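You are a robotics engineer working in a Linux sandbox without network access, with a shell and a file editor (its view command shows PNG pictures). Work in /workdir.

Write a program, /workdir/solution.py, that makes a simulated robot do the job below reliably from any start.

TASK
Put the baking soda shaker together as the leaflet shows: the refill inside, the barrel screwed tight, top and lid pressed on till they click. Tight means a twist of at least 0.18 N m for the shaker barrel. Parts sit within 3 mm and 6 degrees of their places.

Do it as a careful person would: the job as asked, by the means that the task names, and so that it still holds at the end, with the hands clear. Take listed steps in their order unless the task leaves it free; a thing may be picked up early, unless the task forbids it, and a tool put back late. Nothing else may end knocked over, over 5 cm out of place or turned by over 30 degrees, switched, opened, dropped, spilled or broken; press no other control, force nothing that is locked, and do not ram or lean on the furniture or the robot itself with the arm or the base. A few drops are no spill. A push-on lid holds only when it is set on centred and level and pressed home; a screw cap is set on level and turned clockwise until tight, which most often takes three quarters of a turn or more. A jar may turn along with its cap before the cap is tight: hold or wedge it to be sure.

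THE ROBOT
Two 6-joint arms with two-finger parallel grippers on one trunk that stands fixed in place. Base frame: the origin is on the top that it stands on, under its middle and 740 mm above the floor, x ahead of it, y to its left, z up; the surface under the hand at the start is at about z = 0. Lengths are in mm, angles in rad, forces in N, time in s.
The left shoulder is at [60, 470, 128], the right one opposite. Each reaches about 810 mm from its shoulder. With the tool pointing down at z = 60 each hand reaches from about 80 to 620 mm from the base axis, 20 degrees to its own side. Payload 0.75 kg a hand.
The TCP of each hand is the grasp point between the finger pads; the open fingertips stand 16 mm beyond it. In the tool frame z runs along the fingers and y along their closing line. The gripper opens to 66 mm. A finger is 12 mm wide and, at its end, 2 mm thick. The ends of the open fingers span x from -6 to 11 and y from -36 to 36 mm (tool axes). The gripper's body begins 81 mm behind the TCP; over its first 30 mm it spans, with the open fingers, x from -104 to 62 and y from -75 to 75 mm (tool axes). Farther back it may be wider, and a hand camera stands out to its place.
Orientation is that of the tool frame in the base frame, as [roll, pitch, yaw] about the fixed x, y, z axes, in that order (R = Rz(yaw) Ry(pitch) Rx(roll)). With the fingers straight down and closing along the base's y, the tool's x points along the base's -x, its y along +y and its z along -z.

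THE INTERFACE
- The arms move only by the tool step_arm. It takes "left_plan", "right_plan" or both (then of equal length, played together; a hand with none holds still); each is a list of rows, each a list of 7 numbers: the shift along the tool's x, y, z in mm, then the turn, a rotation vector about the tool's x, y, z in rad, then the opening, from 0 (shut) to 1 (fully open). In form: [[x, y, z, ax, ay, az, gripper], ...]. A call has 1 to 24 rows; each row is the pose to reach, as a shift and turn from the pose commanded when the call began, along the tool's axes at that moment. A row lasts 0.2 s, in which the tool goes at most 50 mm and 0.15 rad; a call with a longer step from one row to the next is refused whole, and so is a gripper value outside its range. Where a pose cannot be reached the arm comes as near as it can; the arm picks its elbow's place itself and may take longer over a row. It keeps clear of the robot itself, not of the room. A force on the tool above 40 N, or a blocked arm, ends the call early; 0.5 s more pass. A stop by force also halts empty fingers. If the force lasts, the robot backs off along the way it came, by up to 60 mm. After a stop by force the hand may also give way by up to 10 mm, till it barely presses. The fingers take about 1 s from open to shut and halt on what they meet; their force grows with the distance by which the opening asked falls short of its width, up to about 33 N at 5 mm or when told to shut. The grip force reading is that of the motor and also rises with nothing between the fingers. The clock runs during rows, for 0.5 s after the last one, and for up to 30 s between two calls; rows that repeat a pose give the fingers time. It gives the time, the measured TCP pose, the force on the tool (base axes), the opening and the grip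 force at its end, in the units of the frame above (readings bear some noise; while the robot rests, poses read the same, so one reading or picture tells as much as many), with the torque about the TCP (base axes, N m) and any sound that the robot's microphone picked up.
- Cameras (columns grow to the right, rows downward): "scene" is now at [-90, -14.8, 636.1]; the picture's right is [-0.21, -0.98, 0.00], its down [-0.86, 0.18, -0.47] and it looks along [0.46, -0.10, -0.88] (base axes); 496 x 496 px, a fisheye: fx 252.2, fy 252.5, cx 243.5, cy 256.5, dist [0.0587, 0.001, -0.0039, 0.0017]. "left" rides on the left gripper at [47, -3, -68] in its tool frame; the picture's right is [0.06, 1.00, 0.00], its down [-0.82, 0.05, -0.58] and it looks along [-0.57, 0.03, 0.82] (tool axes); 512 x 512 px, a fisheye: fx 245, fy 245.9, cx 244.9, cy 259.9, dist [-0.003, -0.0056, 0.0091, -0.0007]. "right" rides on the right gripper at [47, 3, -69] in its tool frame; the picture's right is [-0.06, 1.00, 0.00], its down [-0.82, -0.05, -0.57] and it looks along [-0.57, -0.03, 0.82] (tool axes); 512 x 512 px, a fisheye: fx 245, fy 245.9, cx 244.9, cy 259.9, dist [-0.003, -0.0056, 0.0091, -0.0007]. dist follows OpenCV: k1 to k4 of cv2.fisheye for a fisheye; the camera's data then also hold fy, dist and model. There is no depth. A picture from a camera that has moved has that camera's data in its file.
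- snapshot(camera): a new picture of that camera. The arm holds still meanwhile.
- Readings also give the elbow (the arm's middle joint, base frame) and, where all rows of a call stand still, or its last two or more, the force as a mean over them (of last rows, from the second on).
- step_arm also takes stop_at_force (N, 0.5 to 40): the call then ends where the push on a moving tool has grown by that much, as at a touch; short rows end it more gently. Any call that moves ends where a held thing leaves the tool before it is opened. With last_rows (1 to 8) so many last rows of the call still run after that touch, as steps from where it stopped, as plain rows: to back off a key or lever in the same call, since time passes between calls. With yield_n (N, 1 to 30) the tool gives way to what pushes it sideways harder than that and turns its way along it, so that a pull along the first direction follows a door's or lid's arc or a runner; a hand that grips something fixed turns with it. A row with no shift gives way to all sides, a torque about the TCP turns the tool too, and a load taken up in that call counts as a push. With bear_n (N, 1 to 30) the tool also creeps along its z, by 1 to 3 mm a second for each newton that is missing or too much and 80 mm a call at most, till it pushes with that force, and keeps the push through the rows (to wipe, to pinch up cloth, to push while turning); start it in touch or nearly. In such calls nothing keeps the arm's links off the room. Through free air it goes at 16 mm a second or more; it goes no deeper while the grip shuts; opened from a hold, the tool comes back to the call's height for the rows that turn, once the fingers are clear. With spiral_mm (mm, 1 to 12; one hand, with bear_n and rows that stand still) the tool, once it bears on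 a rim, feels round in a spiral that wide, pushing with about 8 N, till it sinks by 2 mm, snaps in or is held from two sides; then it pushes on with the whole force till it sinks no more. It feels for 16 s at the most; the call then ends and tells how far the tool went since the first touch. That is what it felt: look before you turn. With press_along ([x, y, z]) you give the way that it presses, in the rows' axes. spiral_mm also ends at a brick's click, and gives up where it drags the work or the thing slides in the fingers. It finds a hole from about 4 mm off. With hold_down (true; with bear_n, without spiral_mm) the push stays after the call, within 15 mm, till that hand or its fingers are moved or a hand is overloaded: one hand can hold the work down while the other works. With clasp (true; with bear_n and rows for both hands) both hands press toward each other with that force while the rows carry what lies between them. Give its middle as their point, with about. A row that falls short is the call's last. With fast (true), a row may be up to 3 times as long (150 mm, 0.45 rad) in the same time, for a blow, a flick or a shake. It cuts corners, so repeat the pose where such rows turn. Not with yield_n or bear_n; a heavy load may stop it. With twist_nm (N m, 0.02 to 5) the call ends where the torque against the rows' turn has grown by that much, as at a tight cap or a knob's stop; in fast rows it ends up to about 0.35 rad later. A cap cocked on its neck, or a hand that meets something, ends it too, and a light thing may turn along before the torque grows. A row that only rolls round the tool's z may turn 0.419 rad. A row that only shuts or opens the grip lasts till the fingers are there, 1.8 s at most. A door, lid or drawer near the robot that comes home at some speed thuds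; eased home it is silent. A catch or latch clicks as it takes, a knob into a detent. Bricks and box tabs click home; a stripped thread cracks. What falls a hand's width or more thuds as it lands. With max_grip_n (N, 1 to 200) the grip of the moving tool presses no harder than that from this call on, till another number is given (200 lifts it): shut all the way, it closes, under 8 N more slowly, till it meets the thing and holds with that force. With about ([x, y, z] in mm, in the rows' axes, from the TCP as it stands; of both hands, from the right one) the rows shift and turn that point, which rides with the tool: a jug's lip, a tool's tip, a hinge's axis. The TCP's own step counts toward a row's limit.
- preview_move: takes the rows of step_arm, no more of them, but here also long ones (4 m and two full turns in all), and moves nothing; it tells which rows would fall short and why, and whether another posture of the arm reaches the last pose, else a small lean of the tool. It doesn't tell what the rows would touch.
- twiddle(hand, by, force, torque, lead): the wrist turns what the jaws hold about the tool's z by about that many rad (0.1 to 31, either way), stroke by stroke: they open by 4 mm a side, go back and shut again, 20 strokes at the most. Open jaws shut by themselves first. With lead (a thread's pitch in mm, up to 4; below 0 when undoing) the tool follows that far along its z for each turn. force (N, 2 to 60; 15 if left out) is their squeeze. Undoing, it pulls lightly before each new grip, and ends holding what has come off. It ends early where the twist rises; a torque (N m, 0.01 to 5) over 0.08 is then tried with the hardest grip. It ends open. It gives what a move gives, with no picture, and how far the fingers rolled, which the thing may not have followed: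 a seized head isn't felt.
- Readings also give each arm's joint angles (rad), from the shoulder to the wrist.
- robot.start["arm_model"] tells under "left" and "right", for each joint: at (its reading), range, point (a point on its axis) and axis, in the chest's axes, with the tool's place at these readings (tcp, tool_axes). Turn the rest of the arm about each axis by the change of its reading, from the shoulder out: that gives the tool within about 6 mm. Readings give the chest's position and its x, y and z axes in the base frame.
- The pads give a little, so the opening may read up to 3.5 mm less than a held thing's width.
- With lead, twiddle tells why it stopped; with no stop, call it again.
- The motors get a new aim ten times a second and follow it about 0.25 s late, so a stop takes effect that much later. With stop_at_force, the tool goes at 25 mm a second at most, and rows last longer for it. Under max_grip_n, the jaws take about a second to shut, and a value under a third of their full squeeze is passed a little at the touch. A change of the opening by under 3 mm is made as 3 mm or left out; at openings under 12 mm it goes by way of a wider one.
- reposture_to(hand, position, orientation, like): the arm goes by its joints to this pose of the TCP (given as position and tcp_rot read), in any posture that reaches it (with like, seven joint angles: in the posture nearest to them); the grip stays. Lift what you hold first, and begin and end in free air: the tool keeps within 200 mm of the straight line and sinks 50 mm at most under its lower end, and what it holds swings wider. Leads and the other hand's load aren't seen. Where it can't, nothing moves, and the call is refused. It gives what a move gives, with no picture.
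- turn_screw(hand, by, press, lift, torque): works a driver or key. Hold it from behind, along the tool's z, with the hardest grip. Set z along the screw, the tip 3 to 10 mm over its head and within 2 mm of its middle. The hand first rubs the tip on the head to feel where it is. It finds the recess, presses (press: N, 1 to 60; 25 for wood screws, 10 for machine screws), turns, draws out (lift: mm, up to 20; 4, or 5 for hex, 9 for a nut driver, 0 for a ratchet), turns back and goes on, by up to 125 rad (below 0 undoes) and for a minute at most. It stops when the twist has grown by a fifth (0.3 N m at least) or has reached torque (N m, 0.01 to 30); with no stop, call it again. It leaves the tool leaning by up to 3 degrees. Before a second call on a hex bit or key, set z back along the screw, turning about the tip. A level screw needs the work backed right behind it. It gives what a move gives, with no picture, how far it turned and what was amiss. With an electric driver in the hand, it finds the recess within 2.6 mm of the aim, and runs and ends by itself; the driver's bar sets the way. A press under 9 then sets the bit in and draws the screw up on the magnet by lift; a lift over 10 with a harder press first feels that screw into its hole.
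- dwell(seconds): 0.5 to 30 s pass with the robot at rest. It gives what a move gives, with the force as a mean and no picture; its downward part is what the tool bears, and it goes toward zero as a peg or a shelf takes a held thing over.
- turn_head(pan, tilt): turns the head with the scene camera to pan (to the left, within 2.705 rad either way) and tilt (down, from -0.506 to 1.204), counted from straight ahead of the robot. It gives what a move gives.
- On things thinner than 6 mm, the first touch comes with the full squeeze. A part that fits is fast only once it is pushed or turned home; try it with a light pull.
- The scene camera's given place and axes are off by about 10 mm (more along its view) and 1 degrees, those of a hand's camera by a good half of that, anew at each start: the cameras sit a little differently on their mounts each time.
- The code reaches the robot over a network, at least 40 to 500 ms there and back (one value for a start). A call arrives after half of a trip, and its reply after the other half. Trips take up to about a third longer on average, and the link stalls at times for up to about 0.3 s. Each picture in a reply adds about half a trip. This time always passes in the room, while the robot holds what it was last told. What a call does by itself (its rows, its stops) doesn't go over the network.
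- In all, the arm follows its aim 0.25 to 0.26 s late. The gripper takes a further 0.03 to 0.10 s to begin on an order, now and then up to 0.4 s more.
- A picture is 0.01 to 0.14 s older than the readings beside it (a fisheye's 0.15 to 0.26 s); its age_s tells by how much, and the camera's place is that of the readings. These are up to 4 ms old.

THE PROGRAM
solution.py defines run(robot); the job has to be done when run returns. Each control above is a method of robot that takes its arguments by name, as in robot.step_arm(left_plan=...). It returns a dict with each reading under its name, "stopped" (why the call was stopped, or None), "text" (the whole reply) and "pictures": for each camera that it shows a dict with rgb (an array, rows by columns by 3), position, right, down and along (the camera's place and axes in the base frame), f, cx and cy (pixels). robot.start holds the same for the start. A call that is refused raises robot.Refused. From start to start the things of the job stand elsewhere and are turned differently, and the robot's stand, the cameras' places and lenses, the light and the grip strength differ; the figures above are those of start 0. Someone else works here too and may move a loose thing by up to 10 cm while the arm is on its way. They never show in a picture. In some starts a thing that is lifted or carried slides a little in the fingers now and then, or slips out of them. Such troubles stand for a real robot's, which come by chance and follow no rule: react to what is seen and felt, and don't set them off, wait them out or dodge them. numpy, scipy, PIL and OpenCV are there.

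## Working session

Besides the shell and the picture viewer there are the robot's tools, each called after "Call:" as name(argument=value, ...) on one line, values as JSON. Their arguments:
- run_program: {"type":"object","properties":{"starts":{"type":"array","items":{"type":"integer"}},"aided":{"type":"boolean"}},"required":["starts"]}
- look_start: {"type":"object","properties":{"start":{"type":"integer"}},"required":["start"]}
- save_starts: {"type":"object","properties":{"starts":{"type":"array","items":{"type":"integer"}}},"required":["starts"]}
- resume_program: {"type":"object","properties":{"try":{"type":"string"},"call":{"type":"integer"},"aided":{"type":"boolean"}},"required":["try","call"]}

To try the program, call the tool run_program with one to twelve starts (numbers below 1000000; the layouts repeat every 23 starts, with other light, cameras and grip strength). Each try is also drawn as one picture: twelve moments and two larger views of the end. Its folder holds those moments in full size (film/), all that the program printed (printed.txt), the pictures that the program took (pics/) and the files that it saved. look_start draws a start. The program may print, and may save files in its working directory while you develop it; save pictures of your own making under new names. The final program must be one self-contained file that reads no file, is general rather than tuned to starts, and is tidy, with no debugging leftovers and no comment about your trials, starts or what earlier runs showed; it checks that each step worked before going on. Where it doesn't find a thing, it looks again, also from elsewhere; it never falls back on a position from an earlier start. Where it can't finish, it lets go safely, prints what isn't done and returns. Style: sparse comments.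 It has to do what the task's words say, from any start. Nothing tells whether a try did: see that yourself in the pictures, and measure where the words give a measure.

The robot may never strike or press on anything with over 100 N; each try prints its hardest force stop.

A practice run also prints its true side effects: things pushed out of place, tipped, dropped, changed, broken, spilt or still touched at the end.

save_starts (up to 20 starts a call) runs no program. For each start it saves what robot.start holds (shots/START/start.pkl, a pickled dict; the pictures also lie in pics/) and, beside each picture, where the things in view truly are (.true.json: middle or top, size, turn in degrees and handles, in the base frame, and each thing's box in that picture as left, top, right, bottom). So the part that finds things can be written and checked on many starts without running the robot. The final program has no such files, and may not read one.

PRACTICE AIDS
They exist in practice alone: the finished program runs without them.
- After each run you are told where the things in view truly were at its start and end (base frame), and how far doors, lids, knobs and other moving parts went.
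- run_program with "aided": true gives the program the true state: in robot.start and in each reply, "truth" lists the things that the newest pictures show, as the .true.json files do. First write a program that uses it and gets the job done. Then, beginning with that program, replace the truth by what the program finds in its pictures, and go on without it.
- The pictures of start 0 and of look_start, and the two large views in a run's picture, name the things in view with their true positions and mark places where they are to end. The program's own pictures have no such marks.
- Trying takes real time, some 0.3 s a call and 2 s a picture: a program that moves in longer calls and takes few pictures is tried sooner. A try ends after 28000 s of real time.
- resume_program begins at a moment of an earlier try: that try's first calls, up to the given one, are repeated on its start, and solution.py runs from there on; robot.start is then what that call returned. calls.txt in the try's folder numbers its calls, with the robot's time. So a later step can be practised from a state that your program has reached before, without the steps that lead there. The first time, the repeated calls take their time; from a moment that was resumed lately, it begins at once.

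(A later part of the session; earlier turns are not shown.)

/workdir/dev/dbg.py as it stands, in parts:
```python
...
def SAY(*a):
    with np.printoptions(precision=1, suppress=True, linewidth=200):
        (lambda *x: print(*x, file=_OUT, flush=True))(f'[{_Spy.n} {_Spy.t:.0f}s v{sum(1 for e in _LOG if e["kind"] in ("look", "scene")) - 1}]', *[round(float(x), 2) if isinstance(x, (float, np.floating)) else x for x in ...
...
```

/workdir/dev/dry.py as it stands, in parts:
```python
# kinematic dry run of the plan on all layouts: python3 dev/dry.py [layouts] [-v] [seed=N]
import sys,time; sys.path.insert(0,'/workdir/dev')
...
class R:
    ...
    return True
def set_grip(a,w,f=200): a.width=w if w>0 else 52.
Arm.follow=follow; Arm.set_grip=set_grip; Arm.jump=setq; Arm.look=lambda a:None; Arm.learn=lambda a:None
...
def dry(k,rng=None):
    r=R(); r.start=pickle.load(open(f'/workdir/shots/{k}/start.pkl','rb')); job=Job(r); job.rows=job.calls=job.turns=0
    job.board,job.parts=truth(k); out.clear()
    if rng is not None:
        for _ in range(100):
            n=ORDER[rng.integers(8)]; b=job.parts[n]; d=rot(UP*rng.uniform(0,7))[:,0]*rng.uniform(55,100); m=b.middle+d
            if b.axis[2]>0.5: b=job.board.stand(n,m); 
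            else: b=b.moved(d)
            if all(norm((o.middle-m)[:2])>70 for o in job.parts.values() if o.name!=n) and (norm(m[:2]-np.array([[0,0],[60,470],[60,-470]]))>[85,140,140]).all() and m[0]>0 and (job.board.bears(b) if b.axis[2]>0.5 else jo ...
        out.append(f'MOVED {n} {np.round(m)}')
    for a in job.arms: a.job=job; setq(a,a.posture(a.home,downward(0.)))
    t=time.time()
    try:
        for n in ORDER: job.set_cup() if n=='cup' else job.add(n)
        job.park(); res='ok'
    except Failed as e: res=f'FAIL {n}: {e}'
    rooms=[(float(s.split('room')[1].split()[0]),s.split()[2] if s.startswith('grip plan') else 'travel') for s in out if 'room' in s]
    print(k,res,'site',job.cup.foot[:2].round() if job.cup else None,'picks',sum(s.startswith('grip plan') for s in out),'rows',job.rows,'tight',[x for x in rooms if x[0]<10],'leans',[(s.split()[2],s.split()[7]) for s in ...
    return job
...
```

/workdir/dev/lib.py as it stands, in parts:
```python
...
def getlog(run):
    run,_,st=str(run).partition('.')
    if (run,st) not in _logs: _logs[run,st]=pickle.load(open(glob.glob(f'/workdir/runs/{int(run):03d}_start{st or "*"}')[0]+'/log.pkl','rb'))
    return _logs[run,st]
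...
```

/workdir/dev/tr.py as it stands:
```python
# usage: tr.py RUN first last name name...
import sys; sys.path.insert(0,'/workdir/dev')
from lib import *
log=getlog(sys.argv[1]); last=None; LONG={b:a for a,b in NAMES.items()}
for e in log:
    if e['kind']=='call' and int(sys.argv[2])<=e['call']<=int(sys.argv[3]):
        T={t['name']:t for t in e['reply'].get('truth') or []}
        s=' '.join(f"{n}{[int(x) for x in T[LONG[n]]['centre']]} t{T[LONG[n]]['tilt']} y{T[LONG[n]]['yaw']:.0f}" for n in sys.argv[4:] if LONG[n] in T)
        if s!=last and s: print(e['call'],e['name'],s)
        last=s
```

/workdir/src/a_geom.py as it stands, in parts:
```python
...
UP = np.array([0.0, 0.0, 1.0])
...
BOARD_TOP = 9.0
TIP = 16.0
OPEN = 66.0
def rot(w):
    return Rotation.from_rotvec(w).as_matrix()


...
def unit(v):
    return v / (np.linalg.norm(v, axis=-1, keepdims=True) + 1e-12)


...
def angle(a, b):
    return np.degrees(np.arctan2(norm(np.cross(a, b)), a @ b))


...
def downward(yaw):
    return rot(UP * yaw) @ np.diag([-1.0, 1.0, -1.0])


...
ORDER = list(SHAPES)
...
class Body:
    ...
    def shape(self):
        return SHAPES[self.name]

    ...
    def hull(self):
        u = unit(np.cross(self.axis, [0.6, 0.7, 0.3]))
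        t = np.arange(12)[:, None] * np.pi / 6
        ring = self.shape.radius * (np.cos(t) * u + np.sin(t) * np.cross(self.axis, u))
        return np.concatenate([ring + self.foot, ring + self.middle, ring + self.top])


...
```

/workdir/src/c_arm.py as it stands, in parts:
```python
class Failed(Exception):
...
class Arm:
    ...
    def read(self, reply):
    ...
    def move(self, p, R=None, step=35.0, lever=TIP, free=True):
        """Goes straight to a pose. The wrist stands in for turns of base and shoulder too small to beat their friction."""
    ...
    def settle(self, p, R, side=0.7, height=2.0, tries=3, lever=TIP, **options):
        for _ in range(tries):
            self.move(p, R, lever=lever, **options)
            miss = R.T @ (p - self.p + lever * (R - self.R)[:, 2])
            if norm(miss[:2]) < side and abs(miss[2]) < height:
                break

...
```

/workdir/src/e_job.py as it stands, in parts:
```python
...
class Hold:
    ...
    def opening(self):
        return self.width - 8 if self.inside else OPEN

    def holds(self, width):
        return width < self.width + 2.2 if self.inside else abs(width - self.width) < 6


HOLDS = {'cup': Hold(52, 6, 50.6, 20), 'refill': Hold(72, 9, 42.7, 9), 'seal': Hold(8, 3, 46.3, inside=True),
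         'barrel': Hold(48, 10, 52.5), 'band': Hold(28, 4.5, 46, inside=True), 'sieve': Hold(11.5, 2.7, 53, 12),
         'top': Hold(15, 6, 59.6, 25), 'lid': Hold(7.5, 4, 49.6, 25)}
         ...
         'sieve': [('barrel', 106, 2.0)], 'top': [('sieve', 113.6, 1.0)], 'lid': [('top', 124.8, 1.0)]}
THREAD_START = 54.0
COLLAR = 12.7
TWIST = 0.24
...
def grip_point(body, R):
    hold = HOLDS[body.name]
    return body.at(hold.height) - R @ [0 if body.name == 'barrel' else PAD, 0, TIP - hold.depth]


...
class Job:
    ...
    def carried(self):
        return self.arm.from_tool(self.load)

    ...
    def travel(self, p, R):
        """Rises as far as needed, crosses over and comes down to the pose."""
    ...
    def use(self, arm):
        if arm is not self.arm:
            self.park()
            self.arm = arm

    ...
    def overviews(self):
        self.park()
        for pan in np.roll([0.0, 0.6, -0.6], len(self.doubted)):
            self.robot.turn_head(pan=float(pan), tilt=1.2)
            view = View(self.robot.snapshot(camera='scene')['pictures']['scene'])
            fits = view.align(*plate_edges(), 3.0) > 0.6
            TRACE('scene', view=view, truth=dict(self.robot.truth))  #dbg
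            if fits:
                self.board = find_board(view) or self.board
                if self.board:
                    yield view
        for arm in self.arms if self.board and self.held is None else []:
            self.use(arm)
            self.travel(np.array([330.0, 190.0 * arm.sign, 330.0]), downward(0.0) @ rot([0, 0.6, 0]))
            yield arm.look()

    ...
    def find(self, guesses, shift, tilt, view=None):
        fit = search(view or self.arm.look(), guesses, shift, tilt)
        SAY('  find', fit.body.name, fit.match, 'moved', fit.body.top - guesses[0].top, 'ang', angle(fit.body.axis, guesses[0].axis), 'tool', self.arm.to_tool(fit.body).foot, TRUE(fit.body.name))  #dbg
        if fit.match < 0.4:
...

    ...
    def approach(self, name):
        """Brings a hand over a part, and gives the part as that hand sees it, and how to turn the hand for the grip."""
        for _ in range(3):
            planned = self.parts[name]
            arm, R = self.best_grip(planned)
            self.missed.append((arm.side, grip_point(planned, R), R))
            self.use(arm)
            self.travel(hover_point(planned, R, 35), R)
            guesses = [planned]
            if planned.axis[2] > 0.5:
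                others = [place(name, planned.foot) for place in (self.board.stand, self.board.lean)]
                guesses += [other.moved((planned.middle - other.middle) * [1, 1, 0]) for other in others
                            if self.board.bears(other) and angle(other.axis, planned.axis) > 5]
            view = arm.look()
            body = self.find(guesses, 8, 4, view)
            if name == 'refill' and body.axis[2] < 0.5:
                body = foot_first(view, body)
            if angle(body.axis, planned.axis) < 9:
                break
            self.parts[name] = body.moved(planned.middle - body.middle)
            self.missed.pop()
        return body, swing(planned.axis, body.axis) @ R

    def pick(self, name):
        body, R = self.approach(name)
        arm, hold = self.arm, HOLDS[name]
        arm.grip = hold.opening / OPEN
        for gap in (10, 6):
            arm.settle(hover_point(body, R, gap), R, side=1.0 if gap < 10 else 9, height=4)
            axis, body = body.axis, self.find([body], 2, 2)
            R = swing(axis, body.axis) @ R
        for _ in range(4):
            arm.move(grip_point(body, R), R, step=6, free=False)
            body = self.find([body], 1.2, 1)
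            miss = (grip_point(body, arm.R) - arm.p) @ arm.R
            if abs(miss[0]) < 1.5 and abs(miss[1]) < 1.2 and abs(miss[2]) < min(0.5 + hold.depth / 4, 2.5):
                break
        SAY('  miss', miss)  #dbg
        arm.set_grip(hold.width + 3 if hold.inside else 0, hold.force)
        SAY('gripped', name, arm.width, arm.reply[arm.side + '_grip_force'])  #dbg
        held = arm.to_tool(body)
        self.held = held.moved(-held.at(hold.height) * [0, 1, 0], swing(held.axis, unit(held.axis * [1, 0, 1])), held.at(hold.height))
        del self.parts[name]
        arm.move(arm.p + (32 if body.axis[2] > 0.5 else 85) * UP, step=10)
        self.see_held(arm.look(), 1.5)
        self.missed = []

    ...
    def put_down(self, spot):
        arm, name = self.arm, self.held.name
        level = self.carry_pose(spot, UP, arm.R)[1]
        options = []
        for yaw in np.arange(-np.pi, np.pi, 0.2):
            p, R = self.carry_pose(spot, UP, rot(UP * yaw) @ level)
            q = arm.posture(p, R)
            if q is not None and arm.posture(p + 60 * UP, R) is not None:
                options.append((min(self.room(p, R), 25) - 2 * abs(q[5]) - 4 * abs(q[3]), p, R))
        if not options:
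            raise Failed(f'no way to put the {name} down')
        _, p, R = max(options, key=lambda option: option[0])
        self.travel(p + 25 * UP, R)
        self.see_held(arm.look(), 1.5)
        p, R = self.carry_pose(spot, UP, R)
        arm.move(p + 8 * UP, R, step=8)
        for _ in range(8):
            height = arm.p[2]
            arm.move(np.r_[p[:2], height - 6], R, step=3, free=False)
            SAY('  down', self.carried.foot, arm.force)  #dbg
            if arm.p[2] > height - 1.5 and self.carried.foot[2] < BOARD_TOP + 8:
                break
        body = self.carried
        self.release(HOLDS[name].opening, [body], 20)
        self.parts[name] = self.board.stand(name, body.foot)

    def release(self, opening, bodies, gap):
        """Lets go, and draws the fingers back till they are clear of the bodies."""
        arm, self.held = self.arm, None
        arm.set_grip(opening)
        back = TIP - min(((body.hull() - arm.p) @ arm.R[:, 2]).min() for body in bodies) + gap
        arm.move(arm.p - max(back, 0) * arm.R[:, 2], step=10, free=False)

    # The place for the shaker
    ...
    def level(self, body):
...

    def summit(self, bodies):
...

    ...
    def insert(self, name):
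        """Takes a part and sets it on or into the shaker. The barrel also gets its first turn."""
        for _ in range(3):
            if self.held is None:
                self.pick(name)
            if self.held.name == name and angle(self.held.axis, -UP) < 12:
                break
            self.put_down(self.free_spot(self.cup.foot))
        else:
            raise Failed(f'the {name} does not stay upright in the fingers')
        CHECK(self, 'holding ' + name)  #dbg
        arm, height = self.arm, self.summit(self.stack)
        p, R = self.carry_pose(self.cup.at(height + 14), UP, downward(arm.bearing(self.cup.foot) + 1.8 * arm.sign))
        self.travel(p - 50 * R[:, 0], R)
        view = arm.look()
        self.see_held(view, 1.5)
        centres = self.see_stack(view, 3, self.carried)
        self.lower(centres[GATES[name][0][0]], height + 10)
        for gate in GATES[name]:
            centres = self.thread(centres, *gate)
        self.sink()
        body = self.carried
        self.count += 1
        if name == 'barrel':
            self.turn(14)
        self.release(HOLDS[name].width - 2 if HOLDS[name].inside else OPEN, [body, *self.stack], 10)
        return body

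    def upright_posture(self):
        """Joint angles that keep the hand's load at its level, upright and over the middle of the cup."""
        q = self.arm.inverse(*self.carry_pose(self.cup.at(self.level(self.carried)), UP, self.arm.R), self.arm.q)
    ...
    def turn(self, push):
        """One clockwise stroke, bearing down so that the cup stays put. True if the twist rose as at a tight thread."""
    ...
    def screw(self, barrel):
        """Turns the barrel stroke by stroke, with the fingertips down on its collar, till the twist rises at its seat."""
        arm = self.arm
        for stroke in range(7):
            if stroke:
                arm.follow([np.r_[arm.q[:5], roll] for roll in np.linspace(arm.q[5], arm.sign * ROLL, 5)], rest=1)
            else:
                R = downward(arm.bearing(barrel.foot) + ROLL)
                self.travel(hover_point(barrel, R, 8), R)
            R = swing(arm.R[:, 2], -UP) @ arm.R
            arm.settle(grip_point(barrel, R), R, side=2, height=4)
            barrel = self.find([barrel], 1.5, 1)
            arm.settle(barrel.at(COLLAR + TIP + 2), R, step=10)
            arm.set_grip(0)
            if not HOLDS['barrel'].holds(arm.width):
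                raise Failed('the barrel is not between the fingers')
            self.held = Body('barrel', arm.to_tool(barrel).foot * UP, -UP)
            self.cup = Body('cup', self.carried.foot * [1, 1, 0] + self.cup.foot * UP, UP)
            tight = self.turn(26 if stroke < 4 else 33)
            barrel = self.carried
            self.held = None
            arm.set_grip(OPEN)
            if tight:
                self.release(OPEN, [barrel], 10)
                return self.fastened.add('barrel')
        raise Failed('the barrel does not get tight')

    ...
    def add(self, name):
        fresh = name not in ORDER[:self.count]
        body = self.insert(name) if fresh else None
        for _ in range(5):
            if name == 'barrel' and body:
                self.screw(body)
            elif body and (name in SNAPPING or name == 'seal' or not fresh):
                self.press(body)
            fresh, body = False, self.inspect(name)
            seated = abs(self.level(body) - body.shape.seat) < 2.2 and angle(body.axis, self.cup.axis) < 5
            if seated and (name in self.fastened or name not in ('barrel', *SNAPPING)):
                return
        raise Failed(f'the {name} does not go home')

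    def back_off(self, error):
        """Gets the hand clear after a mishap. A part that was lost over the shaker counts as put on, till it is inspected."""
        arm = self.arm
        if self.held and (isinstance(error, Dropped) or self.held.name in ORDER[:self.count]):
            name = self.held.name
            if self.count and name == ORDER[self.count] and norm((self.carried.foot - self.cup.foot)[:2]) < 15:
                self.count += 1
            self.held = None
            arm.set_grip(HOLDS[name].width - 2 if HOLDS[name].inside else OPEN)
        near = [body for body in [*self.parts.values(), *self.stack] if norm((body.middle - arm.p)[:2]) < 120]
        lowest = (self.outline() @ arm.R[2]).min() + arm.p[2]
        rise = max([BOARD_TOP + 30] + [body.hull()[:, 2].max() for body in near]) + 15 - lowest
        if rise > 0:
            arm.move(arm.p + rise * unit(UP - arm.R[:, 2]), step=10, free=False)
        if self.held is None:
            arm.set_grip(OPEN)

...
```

```bash
cd /workdir && awk '/CHECK band/{f=1} f' runs/037_start5/say.txt | cut -c1-200 | head -75
```

```text
[294 468s v78] CHECK band
[294 468s v78] grip plan band left room 91.5 lean 0.0 q [ 0.7  0.4  1.6 -0.1  1.1  0. ]
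[294 468s v78] travel left [405.9 189.6  88. ] room 35.24 z 143.85 7
[297 473s v79]   find band 0.77 moved [ 5.   2.1 -2.1] ang 0.34 tool [-1.3  4.2 86.7] T(409,191,23 t0 y-119)
[299 475s v80]   find band 0.74 moved [-0.  -0.4  0.1] ang 0.1 tool [ 0.2  1.  55.9] T(409,191,23 t0 y-119)
[301 477s v81]   find band 0.75 moved [-0.1  0.5  0.1] ang 0.3 tool [ 2.8  1.  52.5] T(409,191,23 t0 y-119)
[303 479s v82]   find band 0.76 moved [ 0.3 -0.3  0.1] ang 0.08 tool [-0.6  1.  39.1] T(409,191,23 t0 y-119)
[305 480s v83]   find band 0.76 moved [-0.1 -0.   0. ] ang 0.06 tool [ 0.4 -0.  39.7] T(409,191,23 t0 y-119)
[307 482s v84]   find band 0.77 moved [0.1 0.  0. ] ang 0.12 tool [-0.9  1.5 36.8] T(409,191,23 t0 y-119)
[309 484s v85]   find band 0.76 moved [-0.1  0.  -0.1] ang 0.05 tool [-0.   1.2 37. ] T(409,191,23 t0 y-119)
[309 484s v85]   miss [-2.1  1.  -2.5]
[311 491s v85] gripped band 42.0 0.0
[313 493s v86]   held band 0.67 foot [ 0.7  0.6 36.9] axis [-0.5 -0. ] w 42.0
[313 493s v86] CHECK holding band
[313 493s v86] travel left [276.8  34.5 166.2] room 38.16 z 190.0 17
[317 501s v87]   held band 0.62 foot [ 0.6  0.7 37.1] axis [-0.5 -0. ] w 42.2
[317 501s v87]   stack 0.79 moved [-0.4  0.4 -0.4] cup [235.4   7.7   9.4] [-0.2 -0.3] side [0.  0.6 0.2 0.3]
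[320 505s v88]   held band 0.63 foot [ 0.6  0.7 37.1] axis [-0.6 -0.1] w 42.2
[320 505s v88]   stack 0.63 moved [0.2 0.3 0.7] cup [234.5   7.3   8.3] [0.5 0.2] side [0.  0.7 0.3 0.4]
[320 505s v88]   gate barrel goal 4 gap 4.3 off [-1.1 -2.6  0.1] F [  5.7 -18.8   2.5] R(2,-1,111.0 t2)
[322 507s v89]   held band 0.61 foot [ 0.7  0.7 37.2] axis [-0.6 -0.1] w 42.5
[322 507s v89]   stack 0.57 moved [-0.1 -0.3  0.9] cup [234.7   7.2   8.1] [0.5 0.1] side [0.  0.6 0.6 0.5]
[322 507s v89]   gate barrel goal 3 gap 3.44 off [-0.  -0.3  0. ] F [  6.  -18.4   3.3] R(0,0,110.0 t1)
[324 509s v90]   held band 0.62 foot [ 0.7  0.7 37.3] axis [-0.6 -0.1] w 42.5
[324 509s v90]   stack 0.67 moved [-0.1 -0.2 -0.1] cup [236.2   7.7   9.1] [-0.7 -0.6] side [0.  1.2 0.5 1.2]
[324 509s v90]   gate barrel goal -4.5 gap -6.7 off [-0.7  0.2 -0. ] F [ 2.  -5.4  0.1] R(0,1,101.0 t1)
[325 512s v90]   sink 84.92 floor 86.2 F [  3.1 -10.4   4.5] R(0,1,86.0 t1)
[327 514s v90] travel left [207.8  76.5 139.1] room 38.67 z 170.0 18
[331 522s v91]   stack 0.6 moved [-0.3 -0.8  0.1] cup [234.9   6.3   8.9] [-0.1  0.3] side [0.  0.7 1.2 0.4 0.8]
[331 522s v91] INSPECT band 0.34 level 80.62 ang 4.96 off 6.75 R(-27,71,92.0 t1) T(236,4,38 t0 y-149)
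[331 522s v91] FAILED band the band is not on the shaker
[333 526s v91] travel left [300. 470. 230.] room 44.64 z 149.46 12
[338 533s v92] survey cup[235.   6.  38.]t0 T(236,4,38 t0 y-149) sieve[145. -96.   8.]t0 T(145,-95,12 t13 y-132) top[ 300. -277.   23.]t16 T(303,-279,23 t15 y-60) lid[ 192. -177.   15.]t0 T(193,-180,1
[340 536s v93] survey cup[235.   6.  38.]t0 T(236,4,38 t0 y-149) band[471. 646.  14.]t0 T(297,469,204 t1 y-80) sieve[145. -96.   8.]t0 T(145,-95,12 t13 y-132) top[ 300. -277.   23.]t16 T(303,-279,23 t
[340 536s v93] grip plan band left room 82.5 lean 0.0 q [-0.4  0.4  1.6 -0.1  1.1  0. ]
[340 536s v93] travel left [472.7 646.9  79. ] room 35.0 z 226.55 8
[343 542s v94]   find band 0.3 moved [ 1.5  0.6 -2.4] ang 2.9 tool [-1.9  1.2 72.1] T(468,644,46 t2 y-57)
[343 542s v94] FAILED band the band is not where it was
[345 544s v94] travel left [300. 470. 230.] room 26.19 z 70.57 8
[350 551s v95] survey cup[235.   7.  38.]t0 T(236,4,38 t0 y-149) sieve[144. -93.  12.]t13 T(145,-95,12 t13 y-132) top[ 300. -278.   23.]t16 T(303,-279,23 t15 y-60) lid[ 195. -179.   15.]t0 T(193,-180,
[352 554s v96] survey cup[235.   7.  38.]t0 T(236,4,38 t0 y-149) sieve[144. -93.  12.]t13 T(145,-95,12 t13 y-132) top[ 300. -278.   23.]t16 T(303,-279,23 t15 y-60) lid[ 195. -179.   15.]t0 T(193,-180,
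[354 558s v97] survey cup[235.   7.  38.]t0 T(236,4,38 t0 y-149) sieve[144. -93.  12.]t13 T(145,-95,12 t13 y-132) top[ 300. -278.   23.]t16 T(303,-279,23 t15 y-60) lid[ 195. -179.   15.]t0 T(193,-180,
[354 558s v97] FAILED band the left hand cannot reach [330. 190. 330.]
[359 564s v98] survey cup[235.   6.  38.]t0 T(236,4,38 t0 y-149) sieve[144. -93.  12.]t13 T(145,-95,12 t13 y-132) top[ 300. -279.   23.]t15 T(303,-279,23 t15 y-60) lid[ 192. -177.   15.]t0 T(193,-180,
[361 567s v99] survey cup[235.   6.  38.]t0 T(236,4,38 t0 y-149) sieve[144. -93.  12.]t13 T(145,-95,12 t13 y-132) top[ 300. -279.   23.]t15 T(303,-279,23 t15 y-60) lid[ 192. -177.   15.]t0 T(193,-180,
[363 571s v100] survey cup[235.   6.  38.]t0 T(236,4,38 t0 y-149) sieve[144. -93.  12.]t13 T(145,-95,12 t13 y-132) top[ 300. -279.   23.]t15 T(303,-279,23 t15 y-60) lid[ 192. -177.   15.]t0 T(193,-180
[363 571s v100] FAILED band the left hand cannot reach [330. 190. 330.]
[367 576s v101] survey cup[236.   7.  38.]t0 T(236,4,38 t0 y-149) sieve[145. -93.  12.]t13 T(145,-95,12 t13 y-132) top[ 302. -279.   23.]t16 T(303,-279,23 t15 y-60) lid[ 192. -179.   15.]t0 T(193,-180
[369 579s v102] survey cup[236.   7.  38.]t0 T(236,4,38 t0 y-149) sieve[145. -93.  12.]t13 T(145,-95,12 t13 y-132) top[ 302. -279.   23.]t16 T(303,-279,23 t15 y-60) lid[ 192. -179.   15.]t0 T(193,-180
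[371 583s v103] survey cup[236.   7.  38.]t0 T(236,4,38 t0 y-149) sieve[145. -93.  12.]t13 T(145,-95,12 t13 y-132) top[ 302. -279.   23.]t16 T(303,-279,23 t15 y-60) lid[ 192. -179.   15.]t0 T(193,-180
[371 583s v103] FAILED band the left hand cannot reach [330. 190. 330.]
[375 588s v104] survey cup[236.   7.  38.]t0 T(236,4,38 t0 y-149) sieve[144. -95.  12.]t13 T(145,-95,12 t13 y-132) top[ 302. -279.   23.]t15 T(303,-279,23 t15 y-60) lid[ 193. -177.   15.]t0 T(193,-180
[377 591s v105] survey cup[236.   7.  38.]t0 T(236,4,38 t0 y-149) sieve[144. -95.  12.]t13 T(145,-95,12 t13 y-132) top[ 302. -279.   23.]t15 T(303,-279,23 t15 y-60) lid[ 193. -177.   15.]t0 T(193,-180
[379 595s v106] survey cup[236.   7.  38.]t0 T(236,4,38 t0 y-149) sieve[144. -95.  12.]t13 T(145,-95,12 t13 y-132) top[ 302. -279.   23.]t15 T(303,-279,23 t15 y-60) lid[ 193. -177.   15.]t0 T(193,-180
[379 595s v106] FAILED band the left hand cannot reach [330. 190. 330.]
[384 601s v107] survey cup[236.   6.  38.]t0 T(236,4,38 t0 y-149) sieve[145. -94.  12.]t13 T(145,-95,12 t13 y-132) top[ 302. -280.   23.]t15 T(303,-279,23 t15 y-60) lid[ 193. -178.   15.]t0 T(193,-180
[386 604s v108] survey cup[236.   6.  38.]t0 T(236,4,38 t0 y-149) sieve[145. -94.  12.]t13 T(145,-95,12 t13 y-132) top[ 302. -280.   23.]t15 T(303,-279,23 t15 y-60) lid[ 193. -178.   15.]t0 T(193,-180
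[388 608s v109] survey cup[236.   6.  38.]t0 T(236,4,38 t0 y-149) sieve[145. -94.  12.]t13 T(145,-95,12 t13 y-132) top[ 302. -280.   23.]t15 T(303,-279,23 t15 y-60) lid[ 193. -178.   15.]t0 T(193,-180
[388 608s v109] FAILED band the left hand cannot reach [330. 190. 330.]
```

```bash
cd /workdir && awk '/CHECK band/{f=1} f' runs/037_start7/say.txt | cut -c1-220 | head -28; echo; awk '/CHECK barrel/{f=1} f' runs/037_start21/say.txt | grep -v "held\|stack" | cut -c1-220 | head -48
```

```text
[263 453s v67] CHECK band
[263 453s v67] grip plan band right room 24.04 lean 17.19 q [1.4 0.2 2.1 0.4 0.9 1.5]
[263 453s v67] travel left [300. 470. 230.] room 47.16 z 145.11 13
[266 461s v67] travel right [  66.8 -105.9   84.4] room 34.01 z 231.1 16
[269 466s v68]   find band 0.7 moved [-2.5 -0.8 -1.7] ang 0.4 tool [-5.2 -2.7 89.8] T(47,-100,14 t0 y-116)
[271 469s v69]   find band 0.69 moved [ 0.2  0.4 -0.9] ang 1.18 tool [-8.1 -0.5 62.2] T(47,-100,14 t0 y-116)
[274 472s v70]   find band 0.64 moved [ 0.1 -0.3  1.6] ang 1.31 tool [-5.7  0.1 55.9] T(47,-100,14 t0 y-116)
[276 474s v71]   find band 0.65 moved [ 0.3  0.3 -0.1] ang 1.53 tool [-6.4 -0.3 38.5] T(47,-100,14 t0 y-116)
[276 474s v71]   miss [0.6 0.  0.5]
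[278 482s v71] gripped band 44.3 0.1
[280 484s v72]   held band 0.69 foot [-6.4 -0.1 38.5] axis [18.3  0. ] w 44.3
[280 484s v72] travel right [ 220.6 -137.1   72.5] room 21.18 z 70.37 12
[283 489s v73]   held band 0.69 foot [-6.7 -0.3 39.8] axis [18.3  0. ] w 44.3
[285 492s v73]   down [ 215.2 -139.8    8.2] [1.5 1.7 3.3]
[286 494s v73]   down [ 215.8 -139.1    6.2] [ 0.4  0.6 10.7]
[287 496s v73]   < step_arm ['stopped in row 3 (right hand): the force on the tool passed its limit at 40 N (the readings are from after the stop); the commanded pose is now the measured one']
[287 496s v73] FAILED band the right hand was stopped
[288 498s v73] travel right [ 300. -470.  230.] room 40.88 z 96.65 10
[293 504s v74] survey cup[205.  15.  38.]t0 T(206,12,38 t0 y0) sieve[210. 155.  16.]t0 T(210,154,17 t0 y59) top[ 284. -240.   24.]t0 T(284,-241,25 t0 y74) lid[ 259. -350.   15.]t0 T(258,-351,15 t0 y-95)
[293 504s v74] travel right [ 385.7 -316.9   73.9] room 25.0 z 229.61 7
[296 509s v75]   held band 0.66 foot [-9.3 -0.2 37.9] axis [18.4  0.1] w 45.7
[298 513s v75]   down [ 379.1 -321.1    9.9] [-8.6 -4.1  4.8]
[299 514s v75]   down [ 380.3 -321.     8.9] [ 5.2  1.4 14.6]
[301 518s v75] grip plan band right room 62.21 lean 0.0 q [ 0.4  0.2  2.   0.   1.  -0. ]
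[301 518s v75] travel right [ 382.1 -320.1   88. ] room 24.7 z 78.82 4
[304 520s v76]   find band 0.77 moved [-0.5  0.   0.5] ang 0.38 tool [ 1.1  0.5 77.9] T(377,-323,23 t0 y-74)
[306 523s v77]   find band 0.77 moved [0.2 0.1 0.1] ang 0.51 tool [-0.7 -0.1 50.9] T(377,-323,23 t0 y-74)
[308 525s v78]   find band 0.75 moved [ 0.2  0.2 -0.1] ang 0.18 tool [ 1.4 -0.1 49.4] T(377,-323,23 t0 y-74)

[220 341s v61] CHECK barrel
[220 341s v61] grip plan barrel left room 89.33 lean 0.0 q [ 0.8 -0.1  2.2  0.   1.   0. ]
[220 341s v61] travel left [259.4 264.7 118. ] room 35.28 z 119.78 6
[223 345s v62]   find barrel 0.72 moved [-2.  -3.6  0.2] ang 0.27 tool [  0.3  -3.7 109.5] T(257,263,38 t0 y25)
[225 347s v63]   find barrel 0.73 moved [ 0.2 -0.5  0.3] ang 0.21 tool [-0.3 -0.6 84.9] T(257,263,38 t0 y25)
[227 349s v64]   find barrel 0.67 moved [-0.2  0.4 -0.2] ang 0.09 tool [ 1.4 -0.5 80.9] T(257,263,38 t0 y25)
[229 352s v65]   find barrel 0.67 moved [ 0.1 -0.2  0.2] ang 0.1 tool [ 0.2  0.6 55.4] T(257,263,38 t0 y25)
[229 352s v65]   miss [0.2 0.5 1.4]
[231 355s v65] gripped barrel 51.5 31.2
[233 357s v66] CHECK holding barrel
[233 357s v66] travel left [253.8  16.1 162.6] room 21.29 z 170.0 17
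[240 368s v68]   gate refill goal 4 gap 4.89 off [-0.3  0.6 -0. ] F [ 2.5 -7.1  3.2] R(0,1,91.0 t0)
[242 371s v69]   gate refill goal -4.5 gap -2.46 off [-0.1 -0.1 -0. ] F [ 2.  -5.4  3. ] R(0,1,84.0 t1)
[244 373s v70]   gate refill goal 4 gap 2.3 off [ 0.3 -0.2  0. ] F [ 3.1 -7.2  3.1] R(0,1,76.0 t1)
[246 375s v71]   gate refill goal -4.5 gap -3.57 off [ 1.  -0.2  0. ] F [ 1.7 -5.5  3. ] R(0,1,71.0 t1)
[248 377s v72]   gate cup goal 4 gap 5.42 off [-1.  -0.1 -0. ] F [ 1.9 -6.3  3. ] R(2,2,63.0 t1)
[250 380s v73]   gate cup goal -4.5 gap -3.11 off [ 1.3 -0.4 -0. ] F [ 0.2 -3.1  8.5] R(0,1,54.0 t0)
[252 385s v73]   screw 0.55 level 54.06 tilt [-0.2  0.5] F [ 0.2 -4.  14.2] T [-0.01, -0.1, 0.02]  R(0,0,53.0 t0) T(209,-7,91 t0 y31) T(209,-7,38 t0 y-45)
[253 388s v73]   screw -0.7 level 53.47 tilt [-0.1  0.6] F [-1.7  3.   9.5] T [-0.06, -0.24, 0.07]  R(0,0,53.0 t0) T(209,-6,91 t0 y-41) T(209,-6,38 t0 y-46)
[254 390s v73]   screw -1.96 level 52.97 tilt [-0.   0.5] F [ 1.4 -6.8 11.6] T [-0.02, -0.11, 0.01]  R(0,0,52.0 t0) T(209,-6,90 t0 y-113) T(209,-6,38 t0 y-46)
[255 392s v73]   screw -2.79 level 52.57 tilt [-0.   0.5] F [-0.4  1.3  6.5] T [-0.2, 0.09, 0.07]  R(0,0,52.0 t0) T(209,-6,90 t0 y-160) T(209,-6,38 t0 y-46)
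[258 396s v73] travel left [209.8  -8.  145. ] room 39.88 z 170.0 52
[265 413s v74]   find barrel 0.52 moved [ 0.1 -0.3 -1.7] ang 0.61 tool [-0.7  0.8 58.3] T(209,-6,90 t0 y-161)
[272 424s v74]   screw 1.56 level 51.84 tilt [-0.1 -0. ] F [ 0.4 -3.6 23.7] T [0.13, -0.01, 0.05]  R(0,0,51.0 t0) T(209,-6,89 t0 y127) T(209,-6,38 t0 y-47)
[273 427s v74]   screw 0.3 level 50.96 tilt [-0.1  0. ] F [-2.3  3.7 19.8] T [-0.21, -0.1, 0.04]  R(0,0,51.0 t0) T(209,-6,89 t0 y55) T(209,-6,38 t0 y-47)
[274 430s v74]   screw -0.95 level 50.33 tilt [-0.2  0.1] F [-0.3  0.7 20.5] T [-0.1, -0.05, 0.03]  R(0,0,50.0 t0) T(209,-6,88 t0 y-17) T(209,-6,38 t0 y-47)
[275 432s v74]   screw -2.21 level 49.73 tilt [-0.1  0.2] F [-1.4  2.5 17. ] T [-0.2, -0.18, 0.06]  R(0,0,49.0 t0) T(209,-6,87 t0 y-88) T(209,-6,38 t0 y-47)
[276 434s v74]   screw -2.76 level 49.43 tilt [-0.1  0.2] F [-1.7  2.3 17.8] T [-0.2, -0.18, 0.02]  R(0,0,49.0 t0) T(209,-6,87 t0 y-120) T(209,-6,38 t0 y-47)
[282 447s v75]   find barrel 0.54 moved [-0.5 -0.7  0.6] ang 0.26 tool [ 1.  -0.2 50.9] T(209,-5,87 t0 y-120)
[288 457s v75]   screw 1.55 level 48.04 tilt [-0.1  0. ] F [-1.   2.2 19.4] T [-0.32, -0.16, 0.03]  R(0,0,49.0 t0) T(209,-5,87 t0 y167) T(209,-5,38 t0 y-47)
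[289 460s v75]   screw 0.32 level 47.72 tilt [-0.3  0.2] F [-1.6  2.4 20.5] T [-0.15, -0.22, 0.27]  R(0,0,48.0 t0) T(209,-6,86 t0 y97) T(209,-6,38 t0 y-47)
[290 464s v75]   screw -0.89 level 47.86 tilt [0.1 0.6] F [ 0.1  2.3 20.4] T [0.32, -0.01, 0.5]  R(0,0,48.0 t0) T(216,-2,86 t0 y28) T(216,-2,38 t0 y-113)
[294 470s v75] travel left [187.4  63.3 138.1] room 39.72 z 170.0 10
[298 476s v76] INSPECT barrel 0.79 level 47.99 ang 0.04 off 0.18 R(0,0,48.0 t0) T(216,-1,38 t0 y-114)
[298 476s v76] CHECK band
[298 476s v76] grip plan band right room 19.09 lean 54.43 q [ 0.9  0.8  1.   0.5  1.7 -2.2]
[298 476s v76] travel left [300. 470. 230.] room 42.77 z 137.62 13
[301 483s v76] travel right [316.2 -30.6 101.2] room 38.5 z 230.21 30
[305 491s v77]   find band 0.39 moved [12.1 -7.5 -5.1] ang 5.44 tool [-10.4  10.9  86.8] T(261,-41,23 t0 y-88)
[305 491s v77] FAILED band the band is not where it was
[305 491s v77] FAILED band the right hand cannot reach [333. -30. 147.]
[305 491s v77] FAILED band the right hand cannot reach [333. -30. 147.]
[305 491s v77] FAILED band the right hand cannot reach [333. -30. 147.]
[305 491s v77] FAILED band the right hand cannot reach [333. -30. 147.]
[305 491s v77] FAILED band the right hand cannot reach [333. -30. 147.]
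[305 491s v77] FAILED band the right hand cannot reach [333. -30. 147.]
[305 491s v77] travel right [ 300. -470.  230.] room 38.0 z 99.39 30
```

```bash
cd /workdir && grep -v "held\|stack" runs/037_start21/say.txt | cut -c1-330 | head -60; python3 dev/tr.py 37.21 0 310 band; python3 - <<'E'
import sys; sys.path.insert(0,'dev')
from lib import *
np.set_printoptions(precision=3)
for e in getlog('37.7'):
    if e['kind']=='call' and 284<=e['call']<=288:
        print(e['call'],np.array(e['args'].get('right_plan',[[0]*7]))[:,:6],e['reply'].get('right_position'),e['reply'].get('right_joint angles'),e['reply'].get('right_ft_force'))
E
```

```text
[4 4s v-1] CHECK cup
[7 8s v0] survey cup[153.  45.  35.]t14 T(153,47,36 t16 y31) refill[290. 356.  50.]t0 T(289,354,50 t0 y-165) seal[104. 169.   4.]t0 T(103,169,4 t0 y29) barrel[259. 265.  38.]t0 T(257,263,38 t0 y25) band[213. -83.  23.]t0 T(212,-82,23 t0 y-179) sieve[312. 150.  16.]t0 T(309,151,17 t0 y-129) top[ 179. -211.   24.]t0 T(178,-212,25 
[7 8s v0] site (np.float64(134.190224439911), array([210.,   0.,   9.]))
[7 8s v0] grip plan band right room 59.73 lean 0.0 q [ 1.2  0.3  1.7 -0.   1.1 -0. ]
[8 13s v0] travel right [214.1 -80.8  88. ] room 35.24 z 231.9 12
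[11 18s v1]   find band 0.74 moved [ 0.4  0.7 -5.1] ang 1.86 tool [ 3.4 -1.8 84.6] T(212,-82,23 t0 y-179)
[13 20s v2]   find band 0.75 moved [-0.5 -0.6  0.3] ang 0.6 tool [ 3.2 -0.3 54.1] T(212,-82,23 t0 y-179)
[16 22s v3]   find band 0.76 moved [-0.   0.1  0.2] ang 0.06 tool [ 1.9  0.2 49.8] T(212,-82,23 t0 y-179)
[18 24s v4]   find band 0.72 moved [-0.1 -0.1  0.3] ang 0.15 tool [ 2.4  1.  38.7] T(212,-82,23 t0 y-179)
[18 24s v4]   miss [ 0.5  0.9 -0.8]
[20 32s v4] gripped band 44.2 0.1
[22 34s v5] travel right [ 262.5 -304.    71.4] room 31.58 z 90.0 9
[28 43s v6]   down [ 260.  -305.5   11.5] [2.4 0.9 4.1]
[29 44s v6]   down [ 260.6 -305.5    7.8] [-1.5 -1.7 15.5]
[30 46s v6]   down [ 260.9 -305.2    7.6] [-5.7 -3.3 27.2]
[32 49s v6] grip plan cup left room 40.0 lean 0.0 q [ 1.5  0.3  1.7 -0.3  1.1  1.7]
[32 49s v6] travel right [ 300. -470.  230.] room 19.44 z 72.5 8
[35 54s v6] travel left [135.7  45.3 113.4] room 34.45 z 231.1 16
[38 59s v7]   find cup 0.85 moved [ 0.4 10.3 -2.2] ang 1.72 tool [  2.   12.6 112.3] T(153,47,36 t16 y31)
[40 61s v8]   find cup 0.8 moved [ 1.  -0.2  0.9] ang 0.76 tool [ 1.4 -1.1 83.2] T(153,47,36 t16 y31)
[42 63s v9]   find cup 0.79 moved [0.  0.  0.3] ang 0.08 tool [ 1.9 -0.5 79.8] T(153,47,36 t16 y31)
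[44 65s v10]   find cup 0.71 moved [ 0.9 -0.4  0.2] ang 0.3 tool [ 1.  -0.3 62.2] T(153,47,36 t16 y31)
[44 65s v10]   miss [-1.  -0.7  0.2]
[46 69s v10] gripped cup 49.9 18.5
[48 70s v11] travel left [210.5  -1.6  94.5] room 34.97 z 110.0 16
[54 82s v12]   down [209.   -0.1  12.4] [ 0.3 -4.7  0.8]
[55 83s v12]   down [210.1  -1.7   9.8] [  2.8 -10.1   7.4]
[56 84s v12]   down [210.3  -1.8   9.8] [-4.6 12.3  2.6]
[58 87s v12] travel left [300. 470. 230.] room 21.76 z 104.1 13
[63 94s v13] survey cup[210.  -9.  38.]t0 T(209,-7,38 t0 y-45) refill[294. 357.  50.]t0 T(289,354,50 t0 y-165) barrel[259. 265.  38.]t0 T(257,263,38 t0 y25) band[ 98. 166.  14.]t0 T(298,-468,216 t3 y112) sieve[312. 150.  16.]t0 T(309,151,17 t0 y-129) top[ 179. -211.   24.]t0 T(178,-212,25 t0 y-10) lid[ 319. -198.   15.]t0 T(319,
[64 99s v13] travel right [224.1 -14.2 117.8] room 35.0 z 229.7 27
[68 107s v14]   find cup 0.75 moved [ 1.1  2.8 -5.1] ang 1.09 tool [-15.4  -3.  113.9] T(209,-7,38 t0 y-45)
[70 109s v15]   find cup 0.51 moved [-0.3  1.1 -0.7] ang 0.22 tool [-57.3  -1.2  85.7] T(209,-7,38 t0 y-45)
[72 114s v16]   find cup 0.75 moved [-0.7 -2.4  0.9] ang 0.38 tool [ 2.3 -1.8 79.1] T(209,-7,38 t0 y-45)
[74 116s v17]   find cup 0.7 moved [ 1.8 -0.8  1.1] ang 0.99 tool [-75.3  -4.4  77.6] T(209,-7,38 t0 y-45)
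[76 118s v18]   find cup 0.69 moved [-0.4 -0.6  0.3] ang 0.27 tool [-44.9 -42.4  99.6] T(209,-7,38 t0 y-45)
[78 121s v19]   find cup 0.68 moved [ 0.5  2.5 -1.9] ang 0.59 tool [-47.1  42.2 102.1] T(209,-7,38 t0 y-45)
[80 123s v20]   find cup 0.75 moved [ 0.5 -1.1  0.3] ang 0.51 tool [-38.7  -3.4 142.6] T(209,-7,38 t0 y-45)
[82 127s v21]   find cup 0.78 moved [-2.7  0.3  0.2] ang 0.36 tool [ 2.8 -1.2 88.5] T(209,-7,38 t0 y-45)
[84 129s v22]   find cup 0.76 moved [-0.2 -1.2  0.6] ang 0.51 tool [-54.6  -2.9  88.3] T(209,-7,38 t0 y-45)
[84 129s v22] tune right [  -3.7   -4.8   -8.8   17.7   11.3  -39.3 -212.5  170.1   -2.1    2.3    1.9   -3.    -0. ] 
 [[ 0.2  0.2  0.6 -0.2 -0.1 -0.4 -0.7 -0.1  0.5]
 [ 0.1  0.7 -0.9 -0.  -0.6  1.1  0.  -0.6  0.4]
 [ 0.  -0.1 -0.1  0.9  0.4  0.1 -0.6  0.1 -0.7]
 [-0.1 -0.1 -0.2 -1.2 -1.  -0.3 -0.3 -0.2 -0.7]
 [ 0.5  0.1  0.3 -0.8 -0.3 -0.3  0.6  0.7  0.5]]
[84 129s v22] travel right [ 300. -470.  230.] room 23.99 z 97.9 16
[87 136s v22] travel left [224.2  -3.1 117.8] room 35.47 z 230.8 27
[91 144s v23]   find cup 0.84 moved [-0.9  7.1  0.4] ang 2.01 tool [-14.8  -8.  107.7] T(209,-7,38 t0 y-45)
[93 147s v24]   find cup 0.72 moved [ 0.7 -2.2  1.5] ang 0.28 tool [-59.7   1.6  83.2] T(209,-7,38 t0 y-45)
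[95 151s v25]   find cup 0.8 moved [ 0.3  3.2 -1.6] ang 0.32 tool [ 2.  -0.3 83.4] T(209,-7,38 t0 y-45)
[97 154s v26]   find cup 0.6 moved [ 2.7  1.2 -1.2] ang 0.64 tool [-74.6   0.2  80.4] T(209,-7,38 t0 y-45)
[99 156s v27]   find cup 0.61 moved [-1.7 -2.6  2.4] ang 0.32 tool [-45.7 -44.5  98.3] T(209,-7,38 t0 y-45)
[101 158s v28]   find cup 0.63 moved [-0.8  4.3 -2.7] ang 1.0 tool [-36.1  42.4 106. ] T(209,-7,38 t0 y-45)
[103 160s v29]   find cup 0.73 moved [-1.5 -2.7  0.3] ang 1.15 tool [-40.3  -6.7 142.8] T(209,-7,38 t0 y-45)
[105 165s v30]   find cup 0.7 moved [ 1.  -0.4  0.9] ang 0.27 tool [ 0.9  0.7 87.1] T(209,-7,38 t0 y-45)
[107 167s v31]   find cup 0.69 moved [-0.1  2.3 -1.8] ang 0.96 tool [-50.4   5.1  94. ] T(209,-7,38 t0 y-45)
[107 167s v31] tune left [  7.7   6.9 -11.9 -32.2  -9.7 -22.9 -30.9 -49.5   0.7   0.5  -4.6  -3.7  -0.5] 
 [[ 0.7 -1.7  0.4  0.   0.3 -0.3 -0.4 -0.   0.8]
 [ 0.1 -0.9  0.5 -0.2  0.5  0.8 -0.1 -0.3 -0.3]
1 reposture_to band[212, -82, 23] t0 y-179
19 step_arm band[212, -82, 24] t2 y-179
21 step_arm band[212, -82, 55] t2 y-179
22 snapshot band[212, -82, 56] t2 y-179
23 step_arm band[212, -82, 70] t2 y-179
24 step_arm band[260, -304, 69] t3 y150
25 step_arm band[259, -304, 51] t3 y150
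27 step_arm band[259, -305, 34] t3 y150
28 step_arm band[259, -305, 28] t3 y150
29 step_arm band[260, -305, 24] t3 y149
31 step_arm band[260, -304, 25] t3 y149
32 step_arm band[260, -303, 57] t3 y149
33 step_arm band[297, -469, 215] t3 y112
34 step_arm band[298, -468, 214] t3 y112
36 step_arm band[298, -468, 215] t3 y112
55 step_arm band[298, -468, 216] t3 y112
65 step_arm band[229, -52, 114] t3 y-103
66 step_arm band[224, -17, 106] t3 y-90
67 step_arm band[225, -17, 106] t3 y-90
69 step_arm band[264, -30, 77] t3 y-91
70 snapshot band[264, -30, 76] t3 y-91
71 step_arm band[265, -32, 38] t39 y-103
73 step_arm band[265, -32, 38] t38 y-102
155 step_arm band[265, -32, 38] t38 y-101
199 step_arm band[265, -32, 38] t37 y-101
249 step_arm band[265, -31, 37] t34 y-102
250 snapshot band[265, -31, 37] t34 y-101
252 step_arm band[265, -32, 37] t34 y-101
253 step_arm band[265, -32, 37] t33 y-101
254 step_arm band[265, -31, 36] t33 y-101
256 step_arm band[265, -31, 36] t32 y-101
274 step_arm band[265, -31, 36] t31 y-101
287 step_arm band[265, -31, 36] t30 y-101
290 step_arm band[261, -41, 23] t0 y-88
284 [[-2.06  -2.223 15.571  0.008  0.016  0.005]
 [-4.394 -2.535 22.981  0.008  0.016  0.006]] [223.5, -145.3, 55.9] [1.004, 0.361, 0.0, 1.716, 0.185, 1.391, 0.461] [1.5, 1.0, 3.9]
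285 [[-0.891  0.071  2.887  0.005 -0.004 -0.   ]
 [-1.629  0.12   4.731  0.009 -0.005 -0.001]
 [-2.366  0.169  6.574  0.013 -0.005 -0.002]] [223.8, -145.0, 48.5] [1.007, 0.375, 0.0, 1.721, 0.18, 1.374, 0.464] [1.5, 1.7, 3.3]
286 [[-0.764  0.311 -1.17  -0.016 -0.01   0.001]
 [-1.317  0.293  0.769 -0.019 -0.014  0.   ]
 [-1.869  0.269  2.702 -0.021 -0.018  0.   ]] [224.0, -145.1, 46.4] [1.005, 0.367, 0.0, 1.738, 0.185, 1.346, 0.452] [0.4, 0.6, 10.7]
287 [[-2.29   1.53  -1.62   0.005  0.002 -0.003]
 [-2.798  1.59   0.284  0.011  0.006 -0.003]
 [-3.306  1.65   2.187  0.017  0.011 -0.003]] [224.3, -144.4, 47.3] [1.007, 0.372, 0.0, 1.73, 0.182, 1.358, 0.457] [0.8, 1.3, 4.4]
288 [[  0.747   1.121 -22.78   -0.018  -0.032  -0.001]
 [  2.855   0.876 -32.037  -0.018  -0.032  -0.002]
 [  4.965   0.632 -41.294  -0.018  -0.032  -0.002]
 [  7.076   0.388 -50.55   -0.018  -0.032  -0.002]
 [  9.189   0.144 -59.806  -0.018  -0.032  -0.002]] [231.5, -141.0, 96.7] [0.995, 0.316, 0.0, 1.632, 0.176, 1.501, 0.473] [1.0, 0.7, -5.2]
```

```bash
cd /workdir && python3 - <<'E'
p='src/e_job.py'; s=open(p).read()
def rep(a,b,n=1):
    global s
    assert s.count(a)==n,(a,s.count(a)); s=s.replace(a,b)
rep("""            self.travel(np.array([330.0, 190.0 * arm.sign, 330.0]), downward(0.0) @ rot([0, 0.6, 0]))
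""","""            self.travel(np.array([290.0, 170.0 * arm.sign, 270.0]), downward(0.0))
""")
rep("""        for _ in range(4):
            arm.move(grip_point(body, R), R, step=6, free=False)
            body = self.find([body], 1.2, 1)
            miss = (grip_point(body, arm.R) - arm.p) @ arm.R
            if abs(miss[0]) < 1.5 and abs(miss[1]) < 1.2 and abs(miss[2]) < min(0.5 + hold.depth / 4, 2.5):
                break
""","""        slack = min(0.5 + hold.depth / 4, 2.5)
        for _ in range(4):
            arm.settle(grip_point(body, R), R, side=1.3, height=slack, tries=2, step=6, free=False)
            body = self.find([body], 1.2, 1)
            miss = (grip_point(body, arm.R) - arm.p) @ arm.R
            if (abs(miss) < [1.5, 1.2, slack]).all():
                break
""")
rep("""        for _ in range(8):
            height = arm.p[2]
            arm.move(np.r_[p[:2], height - 6], R, step=3, free=False)
            SAY('  down', self.carried.foot, arm.force)  #dbg
            if arm.p[2] > height - 1.5 and self.carried.foot[2] < BOARD_TOP + 8:
                break
""","""        for _ in range(3):
            height = arm.p[2]
            arm.move(p - 2 * UP, R, step=3, free=False)
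            SAY('  down', self.carried.foot, arm.force)  #dbg
            if arm.p[2] < p[2] + 1.5 or arm.p[2] > height - 1:
                break
""")
rep("""        arm, self.held = self.arm, None
        arm.set_grip(opening)
        back = TIP - min(((body.hull() - arm.p) @ arm.R[:, 2]).min() for body in bodies) + gap
        arm.move(arm.p - max(back, 0) * arm.R[:, 2], step=10, free=False)
""","""        arm, held, self.held = self.arm, self.held, None
        hold = HOLDS[held.name]
        arm.set_grip(opening)
        back = TIP - min(((body.hull() - arm.p) @ arm.R[:, 2]).min() for body in bodies) + gap
        arm.move(arm.p - max(back, 0) * arm.R[:, 2], step=10, free=False)
        if hold.inside and opening > hold.opening:
            arm.set_grip(hold.width + 4)
            if hold.holds(arm.width):
                self.held = held
                raise Failed(f'the {held.name} stays on the fingers')
""")
rep("return self.width - 8 if self.inside else OPEN","return self.width - 10 if self.inside else OPEN")
rep("""            if self.held.name == name and angle(self.held.axis, -UP) < 12:
""","""            if self.held.name == name and angle(self.held.axis, -UP) < 12 and (name != 'seal' or self.arm.width > PAST_REFILL + 1.3):
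""")
rep("does not stay upright in the fingers","does not sit well in the fingers")
rep("""        self.count += 1
        if name == 'barrel':
            self.turn(14)
        self.release(HOLDS[name].width - 2 if HOLDS[name].inside else OPEN, [body, *self.stack], 10)
        return body
""","""        if name == 'barrel':
            self.count = ORDER.index(name) + 1
            self.turn(14)
        self.release(PAST_REFILL if name == 'seal' else HOLDS[name].opening, [body, *self.stack], 10)
        self.count = ORDER.index(name) + 1
        return body
""")
rep("THREAD_START = 54.0\n","PAST_REFILL = 43.4\nTHREAD_START = 54.0\n")
rep("""            barrel = self.carried
            self.held = None
            arm.set_grip(OPEN)
            if tight:
                self.release(OPEN, [barrel], 10)
                return self.fastened.add('barrel')
""","""            barrel = self.carried
            if tight:
                self.release(OPEN, [barrel], 10)
                return self.fastened.add('barrel')
            self.held = None
            arm.set_grip(OPEN)
""")
rep("""            seated = abs(self.level(body) - body.shape.seat) < 2.2 and angle(body.axis, self.cup.axis) < 5
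""","""            seated = self.summit([body]) < body.shape.seat + body.shape.height + (0.9 if name == 'barrel' else 3)
""")
rep("""            arm.set_grip(HOLDS[name].width - 2 if HOLDS[name].inside else OPEN)
""","""            arm.set_grip(PAST_REFILL if name == 'seal' else HOLDS[name].opening)
""")
rep("""        if rise > 0:
            arm.move(arm.p + rise * unit(UP - arm.R[:, 2]), step=10, free=False)
""","""        for way in (unit(UP - arm.R[:, 2]), UP) if rise > 0 else ():
            with suppress(Failed):
                arm.move(arm.p + rise * way, step=10, free=False)
                break
""")
open(p,'w').write(s)
p='dev/dry.py'; s=open(p).read()
rep("def set_grip(a,w,f=200): a.width=w if w>0 else 52.","def set_grip(a,w,f=200): a.width=(46.3 if w==49.3 or w==49 else w) if w>0 else 52.")
rep("    t=time.time()\n","    t=time.time()\n    for a in job.arms: job.use(a); job.travel(np.array([290.0, 170.0 * a.sign, 270.0]), downward(0.0))\n")
open(p,'w').write(s)
E
OMP_NUM_THREADS=1 python3 dev/dry.py 0 5
```

```text
0 ok site [210.  -1.] picks 9 rows 1292 tight [] leans [] [] 10s
5 ok site [250.  -0.] picks 10 rows 1326 tight [] leans [('refill', '54.4')] [] 11s
```

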